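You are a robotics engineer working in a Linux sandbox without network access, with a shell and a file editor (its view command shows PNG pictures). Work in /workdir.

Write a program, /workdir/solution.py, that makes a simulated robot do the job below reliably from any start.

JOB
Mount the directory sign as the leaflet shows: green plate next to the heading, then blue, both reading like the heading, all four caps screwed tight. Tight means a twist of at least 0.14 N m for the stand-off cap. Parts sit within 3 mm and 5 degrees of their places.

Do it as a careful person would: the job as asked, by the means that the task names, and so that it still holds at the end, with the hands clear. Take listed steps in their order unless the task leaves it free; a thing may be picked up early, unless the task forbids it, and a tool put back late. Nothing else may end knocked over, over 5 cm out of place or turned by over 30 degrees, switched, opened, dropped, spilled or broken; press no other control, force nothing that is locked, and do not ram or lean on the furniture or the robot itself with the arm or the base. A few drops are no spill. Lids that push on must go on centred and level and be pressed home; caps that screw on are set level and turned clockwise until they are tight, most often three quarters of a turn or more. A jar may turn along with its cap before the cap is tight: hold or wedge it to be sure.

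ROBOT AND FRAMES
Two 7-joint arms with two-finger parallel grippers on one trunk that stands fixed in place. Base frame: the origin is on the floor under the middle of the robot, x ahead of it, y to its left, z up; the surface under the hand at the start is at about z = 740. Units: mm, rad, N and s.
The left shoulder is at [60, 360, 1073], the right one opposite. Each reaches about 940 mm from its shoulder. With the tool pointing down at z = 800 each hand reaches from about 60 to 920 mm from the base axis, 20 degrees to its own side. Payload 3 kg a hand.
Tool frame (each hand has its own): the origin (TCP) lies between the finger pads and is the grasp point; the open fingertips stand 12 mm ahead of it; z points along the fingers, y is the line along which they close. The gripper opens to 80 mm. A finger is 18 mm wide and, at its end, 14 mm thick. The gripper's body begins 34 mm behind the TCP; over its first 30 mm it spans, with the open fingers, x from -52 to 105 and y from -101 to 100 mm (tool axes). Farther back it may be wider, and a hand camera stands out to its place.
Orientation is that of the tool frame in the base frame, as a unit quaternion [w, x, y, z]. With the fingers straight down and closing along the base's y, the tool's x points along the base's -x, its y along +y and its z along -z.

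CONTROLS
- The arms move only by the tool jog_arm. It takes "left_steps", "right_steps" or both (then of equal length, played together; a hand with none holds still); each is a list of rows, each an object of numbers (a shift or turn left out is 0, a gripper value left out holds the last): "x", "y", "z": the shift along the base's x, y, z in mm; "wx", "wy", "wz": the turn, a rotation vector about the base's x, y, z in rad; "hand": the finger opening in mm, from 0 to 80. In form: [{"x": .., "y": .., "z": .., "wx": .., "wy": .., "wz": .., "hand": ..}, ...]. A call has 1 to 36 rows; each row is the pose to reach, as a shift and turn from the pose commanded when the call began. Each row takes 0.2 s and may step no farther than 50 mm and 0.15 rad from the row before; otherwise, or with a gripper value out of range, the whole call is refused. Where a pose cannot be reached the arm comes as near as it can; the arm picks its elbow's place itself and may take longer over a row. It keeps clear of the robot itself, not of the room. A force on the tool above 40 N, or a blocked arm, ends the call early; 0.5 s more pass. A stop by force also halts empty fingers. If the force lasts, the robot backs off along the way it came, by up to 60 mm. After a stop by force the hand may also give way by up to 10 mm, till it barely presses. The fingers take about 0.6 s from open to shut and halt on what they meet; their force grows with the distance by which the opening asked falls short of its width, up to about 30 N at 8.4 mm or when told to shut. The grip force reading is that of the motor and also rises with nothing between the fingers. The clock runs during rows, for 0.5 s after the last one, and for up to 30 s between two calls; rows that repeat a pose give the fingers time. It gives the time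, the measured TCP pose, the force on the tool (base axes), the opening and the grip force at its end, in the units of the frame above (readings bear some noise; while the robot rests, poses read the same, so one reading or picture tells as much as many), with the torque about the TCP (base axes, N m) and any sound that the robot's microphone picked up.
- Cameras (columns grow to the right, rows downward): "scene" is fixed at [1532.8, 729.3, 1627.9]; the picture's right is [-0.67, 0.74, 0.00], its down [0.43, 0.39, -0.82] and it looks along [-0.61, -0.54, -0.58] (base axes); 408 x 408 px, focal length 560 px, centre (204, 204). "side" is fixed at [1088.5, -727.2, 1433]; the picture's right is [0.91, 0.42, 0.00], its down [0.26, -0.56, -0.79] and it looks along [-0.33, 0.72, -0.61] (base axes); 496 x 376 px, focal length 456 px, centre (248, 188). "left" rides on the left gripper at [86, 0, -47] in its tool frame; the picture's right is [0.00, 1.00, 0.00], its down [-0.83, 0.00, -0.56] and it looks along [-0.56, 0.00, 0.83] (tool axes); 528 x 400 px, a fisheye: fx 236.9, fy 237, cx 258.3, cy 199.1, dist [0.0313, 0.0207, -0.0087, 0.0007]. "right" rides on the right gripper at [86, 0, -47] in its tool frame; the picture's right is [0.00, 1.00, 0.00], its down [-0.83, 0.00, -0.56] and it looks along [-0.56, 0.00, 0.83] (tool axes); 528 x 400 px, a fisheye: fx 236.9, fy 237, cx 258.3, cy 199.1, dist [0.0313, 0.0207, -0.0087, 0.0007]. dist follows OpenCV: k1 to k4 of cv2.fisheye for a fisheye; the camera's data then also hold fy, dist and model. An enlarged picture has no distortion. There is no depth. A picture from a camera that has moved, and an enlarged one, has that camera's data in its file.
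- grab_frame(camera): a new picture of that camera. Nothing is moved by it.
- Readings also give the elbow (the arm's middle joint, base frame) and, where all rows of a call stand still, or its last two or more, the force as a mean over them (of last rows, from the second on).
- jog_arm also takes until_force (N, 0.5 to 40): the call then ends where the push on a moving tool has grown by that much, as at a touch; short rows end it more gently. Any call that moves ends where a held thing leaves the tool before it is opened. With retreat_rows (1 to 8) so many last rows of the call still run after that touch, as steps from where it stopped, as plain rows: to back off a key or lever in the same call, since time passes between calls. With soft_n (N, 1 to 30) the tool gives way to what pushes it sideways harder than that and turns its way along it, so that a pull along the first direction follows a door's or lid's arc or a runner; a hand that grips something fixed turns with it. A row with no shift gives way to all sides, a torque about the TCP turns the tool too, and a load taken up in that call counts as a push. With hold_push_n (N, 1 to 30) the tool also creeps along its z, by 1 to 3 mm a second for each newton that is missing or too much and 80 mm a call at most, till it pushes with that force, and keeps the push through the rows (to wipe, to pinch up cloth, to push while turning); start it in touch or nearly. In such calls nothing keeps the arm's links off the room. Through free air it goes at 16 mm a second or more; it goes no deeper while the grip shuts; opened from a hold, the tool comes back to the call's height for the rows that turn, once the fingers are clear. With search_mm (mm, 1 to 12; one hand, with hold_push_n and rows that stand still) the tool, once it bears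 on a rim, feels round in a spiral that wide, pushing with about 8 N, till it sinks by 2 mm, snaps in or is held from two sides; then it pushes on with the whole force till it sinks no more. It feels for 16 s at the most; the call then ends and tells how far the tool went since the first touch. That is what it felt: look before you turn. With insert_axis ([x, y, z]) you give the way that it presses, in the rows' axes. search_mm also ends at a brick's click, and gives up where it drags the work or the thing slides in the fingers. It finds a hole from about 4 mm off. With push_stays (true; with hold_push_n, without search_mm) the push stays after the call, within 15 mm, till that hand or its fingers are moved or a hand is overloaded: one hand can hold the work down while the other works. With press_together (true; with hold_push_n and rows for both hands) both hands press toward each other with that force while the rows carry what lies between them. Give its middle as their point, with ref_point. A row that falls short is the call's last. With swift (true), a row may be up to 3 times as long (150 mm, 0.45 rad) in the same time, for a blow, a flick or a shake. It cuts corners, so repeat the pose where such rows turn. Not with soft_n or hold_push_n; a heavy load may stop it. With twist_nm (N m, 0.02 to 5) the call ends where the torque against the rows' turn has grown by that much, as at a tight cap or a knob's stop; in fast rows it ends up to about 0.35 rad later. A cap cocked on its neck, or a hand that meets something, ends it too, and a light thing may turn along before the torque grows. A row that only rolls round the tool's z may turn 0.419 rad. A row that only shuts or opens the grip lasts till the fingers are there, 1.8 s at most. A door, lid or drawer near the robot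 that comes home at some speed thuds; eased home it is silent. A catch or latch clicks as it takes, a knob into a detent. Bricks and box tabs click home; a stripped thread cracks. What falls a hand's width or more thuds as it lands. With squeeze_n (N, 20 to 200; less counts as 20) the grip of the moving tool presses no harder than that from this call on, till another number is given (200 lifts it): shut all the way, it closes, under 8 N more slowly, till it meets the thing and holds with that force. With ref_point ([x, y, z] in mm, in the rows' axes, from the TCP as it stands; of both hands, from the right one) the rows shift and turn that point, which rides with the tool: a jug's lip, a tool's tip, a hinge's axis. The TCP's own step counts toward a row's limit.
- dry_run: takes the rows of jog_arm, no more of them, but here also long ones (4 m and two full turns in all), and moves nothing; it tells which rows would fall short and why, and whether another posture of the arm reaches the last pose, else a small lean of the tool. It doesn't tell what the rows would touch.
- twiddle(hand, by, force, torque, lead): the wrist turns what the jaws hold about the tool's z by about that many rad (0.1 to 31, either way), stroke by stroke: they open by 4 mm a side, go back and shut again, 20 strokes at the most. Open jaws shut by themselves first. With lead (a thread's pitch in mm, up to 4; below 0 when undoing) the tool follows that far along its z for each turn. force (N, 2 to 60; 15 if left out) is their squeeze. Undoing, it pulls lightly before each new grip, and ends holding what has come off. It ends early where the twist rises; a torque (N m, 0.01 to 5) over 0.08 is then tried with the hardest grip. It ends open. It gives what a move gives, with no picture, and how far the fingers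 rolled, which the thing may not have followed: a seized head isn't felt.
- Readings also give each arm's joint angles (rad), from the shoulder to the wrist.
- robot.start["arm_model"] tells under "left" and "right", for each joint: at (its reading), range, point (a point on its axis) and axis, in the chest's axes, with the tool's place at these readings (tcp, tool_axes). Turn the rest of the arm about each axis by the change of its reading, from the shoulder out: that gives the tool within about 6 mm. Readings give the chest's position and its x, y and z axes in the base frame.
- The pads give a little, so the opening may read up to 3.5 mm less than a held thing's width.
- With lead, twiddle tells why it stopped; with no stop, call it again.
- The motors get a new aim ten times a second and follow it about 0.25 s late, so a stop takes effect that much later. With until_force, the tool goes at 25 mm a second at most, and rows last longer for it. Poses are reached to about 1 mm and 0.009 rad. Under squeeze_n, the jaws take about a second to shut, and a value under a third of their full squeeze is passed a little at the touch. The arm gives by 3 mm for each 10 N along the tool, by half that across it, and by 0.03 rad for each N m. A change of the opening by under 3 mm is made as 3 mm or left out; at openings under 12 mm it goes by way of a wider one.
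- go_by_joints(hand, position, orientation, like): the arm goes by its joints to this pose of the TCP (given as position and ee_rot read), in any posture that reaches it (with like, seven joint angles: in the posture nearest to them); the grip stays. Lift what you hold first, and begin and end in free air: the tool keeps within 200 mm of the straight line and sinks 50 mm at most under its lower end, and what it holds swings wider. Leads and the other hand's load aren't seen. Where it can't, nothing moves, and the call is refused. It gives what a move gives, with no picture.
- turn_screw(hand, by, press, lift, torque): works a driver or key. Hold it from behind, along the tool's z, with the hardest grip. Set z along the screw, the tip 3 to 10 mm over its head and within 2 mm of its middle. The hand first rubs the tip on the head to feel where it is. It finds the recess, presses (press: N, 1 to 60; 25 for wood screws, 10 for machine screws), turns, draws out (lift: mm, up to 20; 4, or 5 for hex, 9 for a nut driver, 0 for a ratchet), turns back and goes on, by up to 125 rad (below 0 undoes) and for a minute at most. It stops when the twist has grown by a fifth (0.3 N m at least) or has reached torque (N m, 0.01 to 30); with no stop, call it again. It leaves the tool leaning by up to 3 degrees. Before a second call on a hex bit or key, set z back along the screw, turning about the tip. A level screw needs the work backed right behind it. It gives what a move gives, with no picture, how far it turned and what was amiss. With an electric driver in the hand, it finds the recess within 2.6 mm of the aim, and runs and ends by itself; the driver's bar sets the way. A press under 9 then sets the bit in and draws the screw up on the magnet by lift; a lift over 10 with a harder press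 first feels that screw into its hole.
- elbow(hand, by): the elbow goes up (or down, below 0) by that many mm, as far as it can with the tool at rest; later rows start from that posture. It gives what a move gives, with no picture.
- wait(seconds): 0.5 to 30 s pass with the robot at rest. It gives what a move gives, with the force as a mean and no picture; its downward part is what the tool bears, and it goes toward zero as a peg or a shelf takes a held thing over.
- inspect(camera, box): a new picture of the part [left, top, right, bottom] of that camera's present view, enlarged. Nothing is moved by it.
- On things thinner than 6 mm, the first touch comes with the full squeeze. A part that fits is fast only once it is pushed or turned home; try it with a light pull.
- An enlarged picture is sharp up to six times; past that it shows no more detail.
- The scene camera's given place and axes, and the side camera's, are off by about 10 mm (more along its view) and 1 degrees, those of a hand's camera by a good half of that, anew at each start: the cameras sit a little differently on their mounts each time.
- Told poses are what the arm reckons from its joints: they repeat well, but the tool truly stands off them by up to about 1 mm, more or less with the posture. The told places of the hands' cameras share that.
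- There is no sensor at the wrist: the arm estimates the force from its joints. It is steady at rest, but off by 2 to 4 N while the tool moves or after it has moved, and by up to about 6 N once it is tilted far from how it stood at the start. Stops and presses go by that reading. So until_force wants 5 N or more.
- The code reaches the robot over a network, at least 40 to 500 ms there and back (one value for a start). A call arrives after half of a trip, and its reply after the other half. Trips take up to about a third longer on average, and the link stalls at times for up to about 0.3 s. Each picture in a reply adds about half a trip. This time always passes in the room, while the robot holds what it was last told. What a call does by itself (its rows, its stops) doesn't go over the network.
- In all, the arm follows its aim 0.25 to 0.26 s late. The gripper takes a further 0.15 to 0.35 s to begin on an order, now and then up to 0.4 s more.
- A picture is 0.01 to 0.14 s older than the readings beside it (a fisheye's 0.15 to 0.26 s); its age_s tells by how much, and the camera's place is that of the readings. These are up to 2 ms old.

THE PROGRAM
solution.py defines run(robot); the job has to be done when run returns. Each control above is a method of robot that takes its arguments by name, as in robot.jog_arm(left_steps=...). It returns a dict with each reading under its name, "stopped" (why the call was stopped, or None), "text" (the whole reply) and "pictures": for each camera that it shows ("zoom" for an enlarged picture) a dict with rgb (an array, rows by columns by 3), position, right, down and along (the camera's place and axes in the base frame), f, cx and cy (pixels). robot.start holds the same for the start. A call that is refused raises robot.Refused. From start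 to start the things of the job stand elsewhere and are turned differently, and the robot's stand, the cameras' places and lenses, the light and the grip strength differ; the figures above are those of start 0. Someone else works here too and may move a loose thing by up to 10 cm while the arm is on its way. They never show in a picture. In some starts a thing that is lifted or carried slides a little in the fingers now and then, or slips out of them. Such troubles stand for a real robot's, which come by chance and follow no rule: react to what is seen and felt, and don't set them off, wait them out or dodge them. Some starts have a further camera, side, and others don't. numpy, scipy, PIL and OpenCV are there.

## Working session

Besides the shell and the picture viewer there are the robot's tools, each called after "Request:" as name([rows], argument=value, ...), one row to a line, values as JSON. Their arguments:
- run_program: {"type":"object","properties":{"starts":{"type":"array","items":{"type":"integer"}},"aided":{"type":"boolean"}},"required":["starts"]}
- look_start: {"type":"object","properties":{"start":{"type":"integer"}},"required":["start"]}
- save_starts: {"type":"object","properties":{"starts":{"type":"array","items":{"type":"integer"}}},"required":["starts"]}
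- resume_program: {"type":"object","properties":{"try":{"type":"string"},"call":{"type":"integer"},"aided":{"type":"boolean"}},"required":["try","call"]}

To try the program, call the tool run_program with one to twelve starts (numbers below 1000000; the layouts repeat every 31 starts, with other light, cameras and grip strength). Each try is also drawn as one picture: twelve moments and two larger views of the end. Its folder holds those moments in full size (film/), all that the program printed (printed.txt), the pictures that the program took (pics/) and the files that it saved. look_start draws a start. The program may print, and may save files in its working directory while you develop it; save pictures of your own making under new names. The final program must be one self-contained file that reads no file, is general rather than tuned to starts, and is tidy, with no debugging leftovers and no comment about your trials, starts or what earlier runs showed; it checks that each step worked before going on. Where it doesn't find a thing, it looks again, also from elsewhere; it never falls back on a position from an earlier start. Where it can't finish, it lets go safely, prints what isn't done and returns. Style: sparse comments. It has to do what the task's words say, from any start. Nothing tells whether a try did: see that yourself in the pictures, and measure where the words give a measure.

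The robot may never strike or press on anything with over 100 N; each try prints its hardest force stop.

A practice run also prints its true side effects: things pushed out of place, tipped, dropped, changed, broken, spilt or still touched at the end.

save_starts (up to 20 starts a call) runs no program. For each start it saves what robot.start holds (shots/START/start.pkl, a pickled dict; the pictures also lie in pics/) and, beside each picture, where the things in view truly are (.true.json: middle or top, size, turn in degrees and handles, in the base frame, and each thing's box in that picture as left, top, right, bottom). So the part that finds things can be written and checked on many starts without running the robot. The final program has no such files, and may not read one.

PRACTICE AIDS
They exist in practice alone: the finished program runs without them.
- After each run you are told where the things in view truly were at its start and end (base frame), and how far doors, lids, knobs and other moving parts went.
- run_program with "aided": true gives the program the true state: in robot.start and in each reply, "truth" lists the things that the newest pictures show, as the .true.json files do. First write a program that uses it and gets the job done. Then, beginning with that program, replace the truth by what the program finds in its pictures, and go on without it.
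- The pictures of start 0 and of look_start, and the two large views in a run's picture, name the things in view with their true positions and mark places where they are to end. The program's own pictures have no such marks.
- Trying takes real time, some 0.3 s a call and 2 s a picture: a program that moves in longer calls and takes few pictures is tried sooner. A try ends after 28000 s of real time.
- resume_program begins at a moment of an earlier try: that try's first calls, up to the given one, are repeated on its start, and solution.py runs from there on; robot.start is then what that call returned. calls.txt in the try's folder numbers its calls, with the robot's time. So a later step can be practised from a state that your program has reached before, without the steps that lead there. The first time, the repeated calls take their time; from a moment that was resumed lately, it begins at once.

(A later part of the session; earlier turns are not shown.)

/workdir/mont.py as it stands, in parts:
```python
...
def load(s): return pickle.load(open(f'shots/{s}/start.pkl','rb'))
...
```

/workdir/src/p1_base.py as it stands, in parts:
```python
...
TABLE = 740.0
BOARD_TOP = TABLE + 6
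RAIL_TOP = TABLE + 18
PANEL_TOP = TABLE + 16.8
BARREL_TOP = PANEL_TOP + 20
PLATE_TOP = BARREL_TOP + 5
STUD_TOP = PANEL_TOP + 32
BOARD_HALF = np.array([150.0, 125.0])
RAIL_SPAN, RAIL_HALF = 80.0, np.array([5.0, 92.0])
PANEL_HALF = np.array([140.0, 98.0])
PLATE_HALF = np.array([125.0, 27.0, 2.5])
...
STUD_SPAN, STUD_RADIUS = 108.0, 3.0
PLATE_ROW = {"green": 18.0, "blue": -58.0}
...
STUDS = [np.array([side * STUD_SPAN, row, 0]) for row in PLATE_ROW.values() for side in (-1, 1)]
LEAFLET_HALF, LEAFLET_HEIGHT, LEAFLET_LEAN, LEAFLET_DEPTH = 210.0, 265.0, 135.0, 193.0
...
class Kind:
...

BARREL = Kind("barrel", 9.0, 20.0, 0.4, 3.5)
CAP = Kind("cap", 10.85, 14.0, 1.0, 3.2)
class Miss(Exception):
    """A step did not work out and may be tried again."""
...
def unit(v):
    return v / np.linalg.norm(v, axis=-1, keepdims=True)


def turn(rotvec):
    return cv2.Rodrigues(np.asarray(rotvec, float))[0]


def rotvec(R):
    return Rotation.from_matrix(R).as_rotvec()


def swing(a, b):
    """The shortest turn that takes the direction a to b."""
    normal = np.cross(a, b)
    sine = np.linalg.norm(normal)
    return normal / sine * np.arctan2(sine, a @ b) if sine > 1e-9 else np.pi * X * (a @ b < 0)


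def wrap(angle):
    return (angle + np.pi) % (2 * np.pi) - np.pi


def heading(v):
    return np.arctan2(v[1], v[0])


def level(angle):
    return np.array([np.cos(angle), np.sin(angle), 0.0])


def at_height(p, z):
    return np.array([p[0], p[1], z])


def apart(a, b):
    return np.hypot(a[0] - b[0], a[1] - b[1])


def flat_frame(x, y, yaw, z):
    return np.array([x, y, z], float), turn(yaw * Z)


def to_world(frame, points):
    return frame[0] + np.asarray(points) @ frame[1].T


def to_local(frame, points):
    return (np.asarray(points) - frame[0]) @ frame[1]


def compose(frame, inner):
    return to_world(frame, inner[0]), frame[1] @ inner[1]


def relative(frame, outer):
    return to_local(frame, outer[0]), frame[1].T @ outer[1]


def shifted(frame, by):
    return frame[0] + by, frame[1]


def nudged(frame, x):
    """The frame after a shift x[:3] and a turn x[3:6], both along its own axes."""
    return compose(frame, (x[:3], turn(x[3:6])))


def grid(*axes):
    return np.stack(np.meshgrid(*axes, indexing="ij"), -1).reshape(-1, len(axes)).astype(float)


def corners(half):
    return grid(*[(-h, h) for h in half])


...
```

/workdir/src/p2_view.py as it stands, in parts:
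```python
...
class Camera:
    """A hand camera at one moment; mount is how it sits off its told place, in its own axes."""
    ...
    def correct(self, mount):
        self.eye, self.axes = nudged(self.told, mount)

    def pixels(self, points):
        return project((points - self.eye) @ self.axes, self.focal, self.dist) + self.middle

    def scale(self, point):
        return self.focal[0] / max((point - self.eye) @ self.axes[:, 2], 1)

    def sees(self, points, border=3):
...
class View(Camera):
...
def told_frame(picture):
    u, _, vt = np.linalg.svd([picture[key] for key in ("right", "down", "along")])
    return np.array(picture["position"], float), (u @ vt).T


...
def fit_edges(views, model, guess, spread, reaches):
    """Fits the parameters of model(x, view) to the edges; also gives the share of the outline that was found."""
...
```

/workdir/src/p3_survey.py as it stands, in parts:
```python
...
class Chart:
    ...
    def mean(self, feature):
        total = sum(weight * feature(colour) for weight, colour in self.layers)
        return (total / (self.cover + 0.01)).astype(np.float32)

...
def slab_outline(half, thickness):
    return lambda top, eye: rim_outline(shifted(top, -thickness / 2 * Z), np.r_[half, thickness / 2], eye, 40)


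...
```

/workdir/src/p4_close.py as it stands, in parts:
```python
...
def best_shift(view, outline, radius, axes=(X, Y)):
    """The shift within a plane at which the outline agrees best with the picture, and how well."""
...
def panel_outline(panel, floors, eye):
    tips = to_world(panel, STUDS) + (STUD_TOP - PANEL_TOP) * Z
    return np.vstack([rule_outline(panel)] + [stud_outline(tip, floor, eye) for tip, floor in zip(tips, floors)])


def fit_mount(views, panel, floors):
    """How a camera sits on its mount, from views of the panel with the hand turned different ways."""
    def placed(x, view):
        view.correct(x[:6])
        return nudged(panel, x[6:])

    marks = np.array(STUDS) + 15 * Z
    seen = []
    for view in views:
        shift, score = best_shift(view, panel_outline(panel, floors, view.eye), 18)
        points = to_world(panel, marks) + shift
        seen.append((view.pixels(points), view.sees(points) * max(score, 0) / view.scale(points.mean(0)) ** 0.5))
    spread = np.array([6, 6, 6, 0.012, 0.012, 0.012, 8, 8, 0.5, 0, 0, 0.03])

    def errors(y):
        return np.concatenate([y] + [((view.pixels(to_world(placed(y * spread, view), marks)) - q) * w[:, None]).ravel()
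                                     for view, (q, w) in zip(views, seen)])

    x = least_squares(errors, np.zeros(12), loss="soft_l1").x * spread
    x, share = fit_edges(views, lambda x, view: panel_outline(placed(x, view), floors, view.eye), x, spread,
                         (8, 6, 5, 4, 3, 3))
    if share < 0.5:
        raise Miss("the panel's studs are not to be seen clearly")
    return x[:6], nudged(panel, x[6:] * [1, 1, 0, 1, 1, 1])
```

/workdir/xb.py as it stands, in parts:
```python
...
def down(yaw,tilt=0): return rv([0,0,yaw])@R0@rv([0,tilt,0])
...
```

View /workdir/v/a.png

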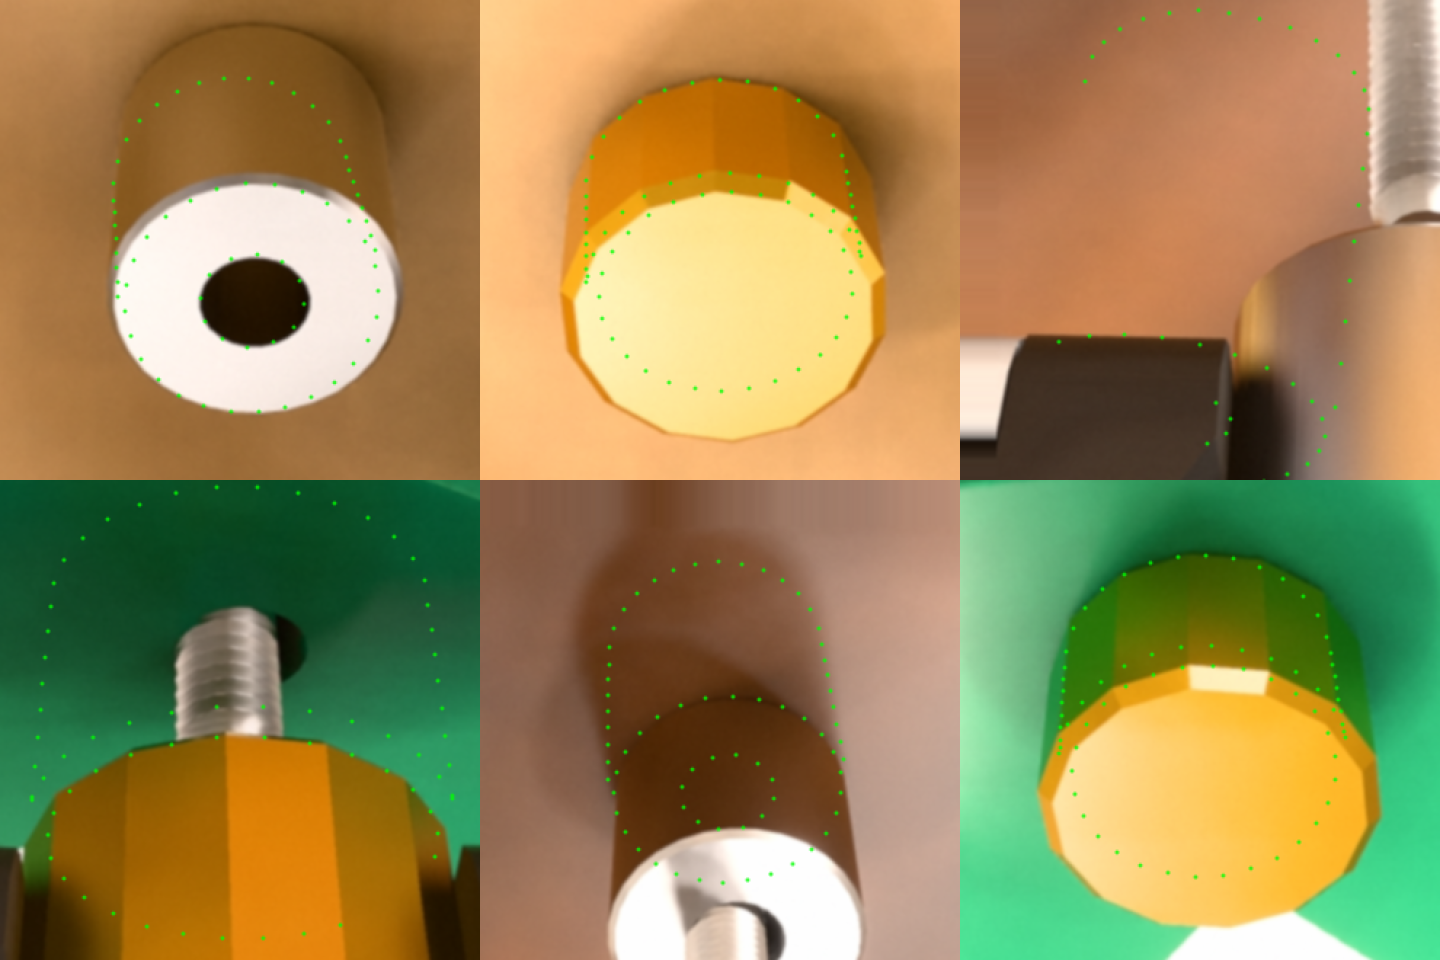

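```bash
cd /workdir && python3 - <<'E'
s=open('src/p4_close.py').read()
a=s.index('def fit_mount')
s=s[:a]+'''def fit_mount(far, near, panel):
    """How a camera sits on its mount, from views of the bare panel with the hand turned different ways."""
    def placed(x, view):
        view.correct(x[:6])
        return nudged(panel, x[6:])

    def outline(x, view):
        return panel_outline(placed(x, view), [PANEL_TOP] * 4, view.eye)

    def errors(y):
        off = [(view.pixels(to_world(placed(y * spread, view), STUDS)) - q) * w[:, None] for view, q, w in marks]
        return np.r_[y, np.ravel(off)]

    spread = np.array([6, 6, 14, 0.012, 0.012, 0.012, 8, 8, 0.5, 0, 0, 0.03])
    rim = slab_outline(PANEL_HALF, PANEL_TOP - TABLE)
    x, _ = fit_edges(far, lambda x, view: rim(placed(x, view), view.eye), np.zeros(12), spread, (8, 6, 4, 3, 2, 2))
    marks = []
    for view in far + near:
        shift, score = best_shift(view, outline(x, view), 18) if view in near else (0, 0.5)
        points = to_world(placed(x, view), STUDS) + shift
        marks.append((view, view.pixels(points), view.sees(points) * max(score, 0) / view.scale(points.mean(0)) ** 0.5))
    x = least_squares(errors, x / np.maximum(spread, 1e-9), loss="soft_l1").x * spread
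    x, share = fit_edges(near, outline, x, spread, (10, 8, 6, 5, 4, 3, 3))
    if share < 0.5:
        raise Miss("the panel's studs are not to be seen clearly")
    return x[:6], nudged(panel, x[6:] * [1, 1, 0, 1, 1, 1])


'''
open('src/p4_close.py','w').write(s)
s=open('src/p1_base.py').read()
s=s.replace('BARREL = Kind("barrel", 9.0, 20.0, 0.4, 3.5)','BARREL = Kind("barrel", 9.3, 20.0, 0.4, 3.5)')
open('src/p1_base.py','w').write(s)
E
cat > src/p5_world.py <<'E'
# ---------------------------------------------------------------- what is known of the table

DIRECTIONS = unit(np.delete(grid(*[(-1, 0, 1)] * 3), 13, 0))
SLAB_WEIGHT = 5


def hull(frame, points):
    """Planes round some points; the greatest distance from a plane is at most that from their hull."""
    faces = DIRECTIONS @ frame[1].T
    return np.c_[faces, -(to_world(frame, points) @ faces.T).max(0)]


def cylinder_hull(centre, axis, radius, height):
    rims = [radius * level(a) + z * Z for a in np.arange(8) * np.pi / 4 for z in (-height / 2, height / 2)]
    return hull((centre, turn(swing(Z, axis))), rims)


def slab(top, half, thickness):
    return shifted(top, -thickness / 2 * Z), np.r_[half, thickness / 2]


class Obstacles:
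    """Gives the room left round spheres. Slabs may be passed closely, so room to them counts several times."""

    def __init__(self, slabs, hulls):
        self.planes = np.array([hull(frame, corners(half)) for frame, half in slabs] + hulls, np.float32)
        self.weights = np.array([SLAB_WEIGHT] * len(slabs) + [1] * len(hulls))

    def room(self, spheres):
        room = SLAB_WEIGHT * (spheres[:, 2] - spheres[:, 3] - TABLE)
        if len(self.planes):
            distance = (self.planes @ np.c_[spheres[:, :3], np.ones(len(spheres))].T.astype(np.float32)).max(1)
            room = np.minimum(room, ((distance - spheres[:, 3]) * self.weights[:, None]).min(0))
        return room


class World:
    def __init__(self):
        self.panel = self.leaflet = self.rack = None
        self.boards, self.parts = [], []
        self.plates = {}
        self.mounted = []
        self.filled = {BARREL: set(), CAP: set()}

    def stud(self, index, z=STUD_TOP):
        return at_height(to_world(self.panel, STUDS[index]), z)

    def stud_floor(self, index):
        if list(PLATE_ROW)[index // 2] in self.mounted:
            return PLATE_TOP
        return BARREL_TOP if index in self.filled[BARREL] else PANEL_TOP

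    def plate_seat(self, name):
        return compose(self.panel, flat_frame(0, PLATE_ROW[name], 0, BARREL_TOP + PLATE_HALF[2] - PANEL_TOP))

    def slabs(self, skip=None):
        slabs = [slab(board, BOARD_HALF, BOARD_TOP - TABLE) for board in self.boards]
        if self.rack is not None:
            slabs += [slab(compose(self.rack, flat_frame(side * RAIL_SPAN, 0, 0, RAIL_TOP - BOARD_TOP)), RAIL_HALF, 12)
                      for side in (-1, 1)]
        if self.panel is not None and skip != "panel":
            slabs.append(slab(self.panel, PANEL_HALF, PANEL_TOP - TABLE))
            slabs += [(self.plate_seat(name), PLATE_HALF) for name in self.mounted]
        return slabs + [(frame, PLATE_HALF) for name, frame in self.plates.items() if name != skip]

    def obstacles(self, skip=None):
        """All but skip, which is a part, a stud's index, a plate's name or the panel."""
        hulls = [cylinder_hull(p.centre, p.axis, p.kind.radius, p.kind.height) for p in self.parts if p is not skip]
        if self.panel is not None and skip != "panel":
            for index in set(range(4)) - {skip}:
                radius, height = (CAP.radius, 43) if index in self.filled[BARREL] else (STUD_RADIUS, 33)
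                hulls.append(cylinder_hull(self.stud(index, PANEL_TOP + height / 2), Z, radius, height))
        if self.leaflet is not None:
            lean = turn(-np.arctan2(LEAFLET_LEAN, LEAFLET_HEIGHT) * Y)
            side = [[0, 0, 0], [-LEAFLET_LEAN, 0, LEAFLET_HEIGHT], [-LEAFLET_DEPTH, 0, 0]]
            points = np.vstack([side + sign * LEAFLET_HALF * Y for sign in (-1, 1)]) @ lean
            hulls.append(hull(compose(self.leaflet, (0 * Z, lean)), points) - [0, 0, 0, 6])
        return Obstacles(self.slabs(skip), hulls)

    def floor(self, points):
        height = np.full(np.shape(points)[:-1], TABLE)
        for frame, half in self.slabs():
            over = np.all(np.abs(to_local(frame, points)[..., :2]) < half[:2], -1)
            height = np.where(over, np.maximum(height, frame[0][2] + half[2]), height)
        return height

    def clutter(self, points):
        """From 0 to 1: how likely a blob there is something other than a loose barrel or cap."""
        def within(frame, half, margin):
            return np.all(np.abs(to_local(frame, points)[..., :2]) < half[:2] + margin, -1)

        middle = np.mean([board[0] for board in self.boards] + [self.panel[0]], 0)
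        doubt = [0.85 * within(self.panel, PANEL_HALF, -2), 0.7 * ~within((middle, np.eye(3)), np.array([360, 480]), 0),
                 within(shifted(self.leaflet, -200 * self.leaflet[1][:, 0]), np.array([200, LEAFLET_HALF]), 4)]
        doubt += [0.9 * within(frame, PLATE_HALF, 12) for frame in self.plates.values()]
        doubt += [0.9 * within(self.plate_seat(name), PLATE_HALF, 20) for name in self.mounted]
        doubt += [0.8 * within(self.rack, BOARD_HALF, 6)] if self.rack is not None else []
        doubt += [apart(points.T, self.stud(index)).T < 14 for index in range(4)]
        return np.max(doubt, 0)

    def free_spots(self):
        """Level places with room round them, on or between the boards."""
        middle = np.mean([board[0] for board in self.boards] or [self.panel[0]], 0)
        spots = at_height(middle, 0) + grid(np.arange(-160, 161, 20), np.arange(-400, 401, 20), [0])
        ring = np.array([24 * level(angle) for angle in np.arange(12) * np.pi / 6])
        spots[:, 2] = self.floor(spots)
        spots = spots[(self.floor(spots[:, None] + ring) == spots[:, 2:]).all(1) & (spots[:, 2] < RAIL_TOP)]
        obstacles = self.obstacles()
        obstacles.weights[obstacles.weights > 1] = 100
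        return spots[obstacles.room(np.c_[spots + 10 * Z, np.zeros(len(spots))]) > 38]


E
cat > src/p6_arm.py <<'E'
# ---------------------------------------------------------------- the arms

UPPER_ARM, FOREARM, ELBOW_OFFSET, WRIST_OFFSET, WRIST_HEIGHT = 326.6, 392.8, 82.5, 88.0, 207.0
WRIST_REACH, UPRIGHT_REACH = 708.0, 785.0
SPIN_MIDDLE, SPIN_RANGE = 0.785, 2.862
CARRY_HEIGHT, HIGH = 830.0, 1075.0
SQUEEZE = 34
YAWS = np.radians(range(-180, 180, 15))


def tool_axes(yaw):
    """Fingers down; at yaw 0 the camera is on the robot's side of them."""
    return turn(yaw * Z) @ np.diag([-1.0, 1.0, -1.0])


def hand_spheres(opening):
    finger = np.vstack([grid((-7, 0, 7), (3, 7, 12), (10, 2, -6), [3]), grid((-5, 5), (9, 14), [-18], [7]),
                        [[0, 18, -28, 13]]]) + [0, opening / 2, 0, 0]
    return np.vstack([finger, finger * [1, -1, 1, 1],
                      grid((-22, 22), range(-92, 93, 23), (-44, -68, -92), [13]),
                      grid((-42, 55, 78, 100), (-8, 8), (-44, -66), [13]),
                      grid([0], [0], (-130, -170, -210, -250), [56])])


def placed_spheres(frame, spheres):
    return np.c_[to_world(frame, spheres[:, :3]), spheres[:, 3]]


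class Link:
    """The robot and its latest readings."""

    def __init__(self, robot):
        self.robot, self.state = robot, robot.start

    def call(self, control, **arguments):
        try:
            reply = getattr(self.robot, control)(**arguments)
        except self.robot.Refused as refusal:
            raise Miss(f"{control} was refused: {refusal}") from refusal
        if "left_position" in reply:
            self.state = reply
        return reply


class Arm:
    def __init__(self, link, world, name):
        self.link, self.world, self.name = link, world, name
        self.side = 1 if name == "left" else -1
        self.shoulder = np.add(link.state["chest position"], link.state["arm_model"][name]["point"][0])
        self.sample_picture = link.state["pictures"][name]
        self.lens = relative(self.pose, told_frame(self.sample_picture))
        self.mount, self.calibrated = np.zeros(6), False
        self.load, self.width = None, 0.0

    def reading(self, key):
        return np.array(self.link.state[f"{self.name}_{key}"], float)

    @property
    def pose(self):
        return self.reading("position"), Rotation.from_quat(np.roll(self.reading("ee_rot"), -1)).as_matrix()

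    @property
    def opening(self):
        return float(self.reading("opening"))

    # Geometry

    def coordinates(self, pose):
        """Position, lean and a yaw that is counted on from the middle of the last joint's range."""
        lean = swing(-Z, pose[1][:, 2])
        yaw = heading(-(turn(-lean) @ pose[1])[:, 0])
        middle = self.middle_yaw(pose[0])
        return np.r_[pose[0], lean[:2], middle + wrap(yaw - middle)]

    def middle_yaw(self, point):
        return heading(point - self.shoulder) - self.side * SPIN_MIDDLE

    def posture(self, pose):
        """With the elbow up: the wrist's distance from the shoulder, the last joint's slack, the arm as spheres."""
        z = pose[1][:, 2]
        flange = pose[0] - WRIST_HEIGHT * z
        forearm = unit(unit(flange - self.shoulder) - 0.6 * Z)
        for _ in range(4):
            out = unit(forearm - z * (forearm @ z))
            wrist = flange - WRIST_OFFSET * out
            span = np.linalg.norm(wrist - self.shoulder)
            along = (wrist - self.shoulder) / span
            up = unit(Z - along * along[2])
            run = min((UPPER_ARM ** 2 - FOREARM ** 2 + span ** 2) / (2 * span), UPPER_ARM)
            rise = np.sqrt(UPPER_ARM ** 2 - run ** 2)
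            slope = np.arctan2(rise, span - run) + np.arcsin(ELBOW_OFFSET / FOREARM)
            forearm = along * np.cos(slope) - up * np.sin(slope)
        spin = np.arctan2(np.cross(out, pose[1][:, 0]) @ z, -out @ pose[1][:, 0])
        slack = SPIN_RANGE - max(abs(wrap(spin + self.side * SPIN_MIDDLE)),
                                 abs(self.coordinates(pose)[5] - self.middle_yaw(pose[0])))
        if forearm @ z > 0.97 or out @ along < 0.3:
            slack = -1
        across = np.cross(z, out)
        spheres = [[*(wrist - back * forearm + aside * across), radius] for back, aside, radius in
                   [(320, 0, 65), (240, 0, 65), (160, 0, 65), (80, 0, 62), (0, 0, 60),
                    (0, 80, 54), (0, -80, 54), (100, 70, 46), (100, -70, 46)]]
        return span, slack, np.array(spheres), self.shoulder + run * along + rise * up

    def load_spheres(self):
        if self.load is None:
            return np.zeros((0, 4))
        if isinstance(self.load, Part):
            return np.array([[*self.load.centre, 13]])
        return placed_spheres(self.load[1], grid(np.linspace(-123, 123, 15), (-25, 0, 25), [0], [4]))

    def cost(self, pose, opening, obstacles):
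        """0 for an easy pose, more for a cramped one, infinite for one that is out of reach or touches something."""
        span, slack, links, _ = self.posture(pose)
        if span > WRIST_REACH or slack < 0.25:
            return np.inf
        room = obstacles.room(np.vstack([placed_spheres(pose, hand_spheres(opening)), links])).min()
        return max(10 - room, 0) + 25 * max(0.6 - slack, 0) + 0.1 * max(span - 680, 0) if room > 2 else np.inf

    def path(self, poses):
        frames = []
        stops = [self.coordinates(pose) for pose in poses]
        for a, b in zip(stops, stops[1:]):
            count = int(max(np.linalg.norm((b - a)[:3]) / 36, np.linalg.norm((b - a)[3:]) / 0.115) + 0.95)
            frames += [(c[:3], turn([*c[3:5], 0]) @ tool_axes(c[5])) for c in np.linspace(a, b, count + 1)[1:]]
        return frames or [poses[-1]]

    def route(self, goal, opening):
        """The lowest free way to the goal: up, if need be out from the leaflet, across and down."""
        obstacles = self.world.obstacles()
        hand = np.vstack([hand_spheres(opening), self.load_spheres()])

        def margins(pose):
            span, slack, links, _ = self.posture(pose)
            room = obstacles.room(np.vstack([placed_spheres(pose, hand), links])).min()
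            return np.array([room, WRIST_REACH + 4 - span, 20 * (slack - 0.2)])

        start = self.pose
        least = np.minimum([10, 0, 0], np.minimum(margins(start), margins(goal)) - 1)
        out = 0 * X if self.world.leaflet is None else self.world.leaflet[1][:, 0]
        top = max(start[0][2], goal[0][2])
        for height, stand_off, over in sorted(grid((CARRY_HEIGHT, 870, 920, 990, HIGH), (0, 50, 110), (0, 1)).tolist(),
                                              key=lambda way: way[0] + 0.5 * way[1] + way[2]):
            ends = [(at_height(p, max(height, top if over else p[2])), R) for p, R in (start, goal)]
            between = [shifted(end, out * max(stand_off + 60 - (end[0] - self.world.leaflet[0]) @ out, 0))
                       for end in ends] if stand_off and out.any() else []
            frames = self.path([start, ends[0], *between, ends[1], goal])
            if all((margins(frame) >= least).all() for frame in frames):
                return frames
        raise Miss(f"the {self.name} arm has no free way")

    # Moving

    def jog(self, steps, opening=None, **options):
        """Runs rows of shift and turn; gives whether the call was stopped."""
        rows = [dict(zip(("x", "y", "z", "wx", "wy", "wz"), map(float, step))) for step in steps]
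        if opening is not None:
            rows = [dict(row, hand=float(opening)) for row in rows]
        stopped = self.link.call("jog_arm", **{f"{self.name}_steps": rows}, **options)["stopped"]
        if self.load is not None and self.opening < self.width - 4:
            self.load = None
            raise Miss("what was held has slipped out")
        return bool(stopped)

    def step_to(self, pose):
        here = self.pose
        return np.r_[pose[0] - here[0], rotvec(pose[1] @ here[1].T)]

    def follow(self, frames, opening=None):
        for first in range(0, len(frames), 24):
            if self.jog([self.step_to(frame) for frame in frames[first:first + 24]], opening):
                raise Miss(f"the {self.name} arm was stopped on its way")

    def glide(self, goal, pace=20, **options):
        """Goes straight; gives whether the call was stopped."""
        step = self.step_to(goal)
        count = int(max(np.linalg.norm(step[:3]) / pace, np.linalg.norm(step[3:]) / 0.1)) + 1
        return self.jog(np.linspace(0 * step, step, min(count, 36) + 1)[1:], **options)

    def travel(self, goal, opening=None):
        self.follow(self.route(goal, max(self.opening, opening or 0)), opening)
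        if np.linalg.norm(self.reading("elbow") - self.posture(self.pose)[3]) > 70:
            self.link.call("elbow", hand=self.name, by=200)
        if np.linalg.norm(self.step_to(goal) * [1, 1, 1, 100, 100, 100]) > 8:
            raise Miss(f"the {self.name} arm fell short of its goal")

    def settle(self, goal, lever=20):
        for _ in range(5):
            error = self.step_to(goal)
            if np.linalg.norm(error * [1, 1, 0.3, lever, lever, lever]) < 0.5:
                return
            self.glide(goal)

    def lower(self, goal):
        """Goes gently to the goal or to a touch; gives how far it stayed short."""
        self.glide(goal, pace=5, until_force=7)
        return np.linalg.norm(goal[0] - self.pose[0])

    def feel_in(self, pose):
        self.jog([np.zeros(6)] * 3, hold_push_n=8, search_mm=4, insert_axis=[0, 0, -1])
        return self.pose[0][2] - pose[0][2]

    def rise(self, by=40):
        self.glide(shifted(self.pose, by * Z))

    def park(self):
        home = np.array([420, self.side * 450, HIGH + 15]), tool_axes(0)
        if np.linalg.norm(home[0] - self.pose[0]) > 10:
            self.travel(home)

    def grip(self, width):
        self.jog([np.zeros(6)], 0, squeeze_n=SQUEEZE)
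        self.width = self.opening
        if not width - 3.5 < self.width < width + 2.5:
            self.release(width + 12)
            raise Miss("the fingers did not close on the thing as expected")

    def release(self, opening):
        self.load = None
        self.jog([np.zeros(6)], opening)

    def roll(self, angle, sink=0.0, **options):
        """Turns the tool about its own axis, clockwise from above if the angle is positive; gives how far it went."""
        before = self.coordinates(self.pose)[5]
        step = np.r_[-sink * Z, angle * self.pose[1][:, 2]]
        self.jog(np.linspace(0 * step, step, int(abs(angle) / 0.4) + 2)[1:], **options)
        return before - self.coordinates(self.pose)[5]

    # Looking

    def camera(self, pose):
        return Camera(self.sample_picture, compose(pose, self.lens), pose, self.opening, self.mount)

    def has_in_view(self, pose, point):
        camera = self.camera(pose)
        ring = point + 14 * DIRECTIONS
        return camera.sees(ring, 30).all() and abs(camera.pixels(point)[0] - camera.middle[0]) < 150

    def frame(self):
        picture = self.link.call("grab_frame", camera=self.name)["pictures"][self.name]
        return View(picture, self.pose, self.opening, self.mount)

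    def zoom(self, points, margin):
        camera = self.camera(self.pose)
        q = camera.pixels((np.reshape(points, (-1, 1, 3)) + margin * DIRECTIONS).reshape(-1, 3))
        half = np.clip(np.ptp(q, axis=0).max() / 2, 44, 150)
        middle = np.clip((q.min(0) + q.max(0)) / 2, half, camera.size - half)
        box = [int(v) for v in np.r_[middle - half, middle + half]]
        picture = self.link.call("inspect", camera=self.name, box=box)["pictures"]["zoom"]
        return View(picture, self.pose, self.opening, self.mount)


E
```

```text
(no output)
```

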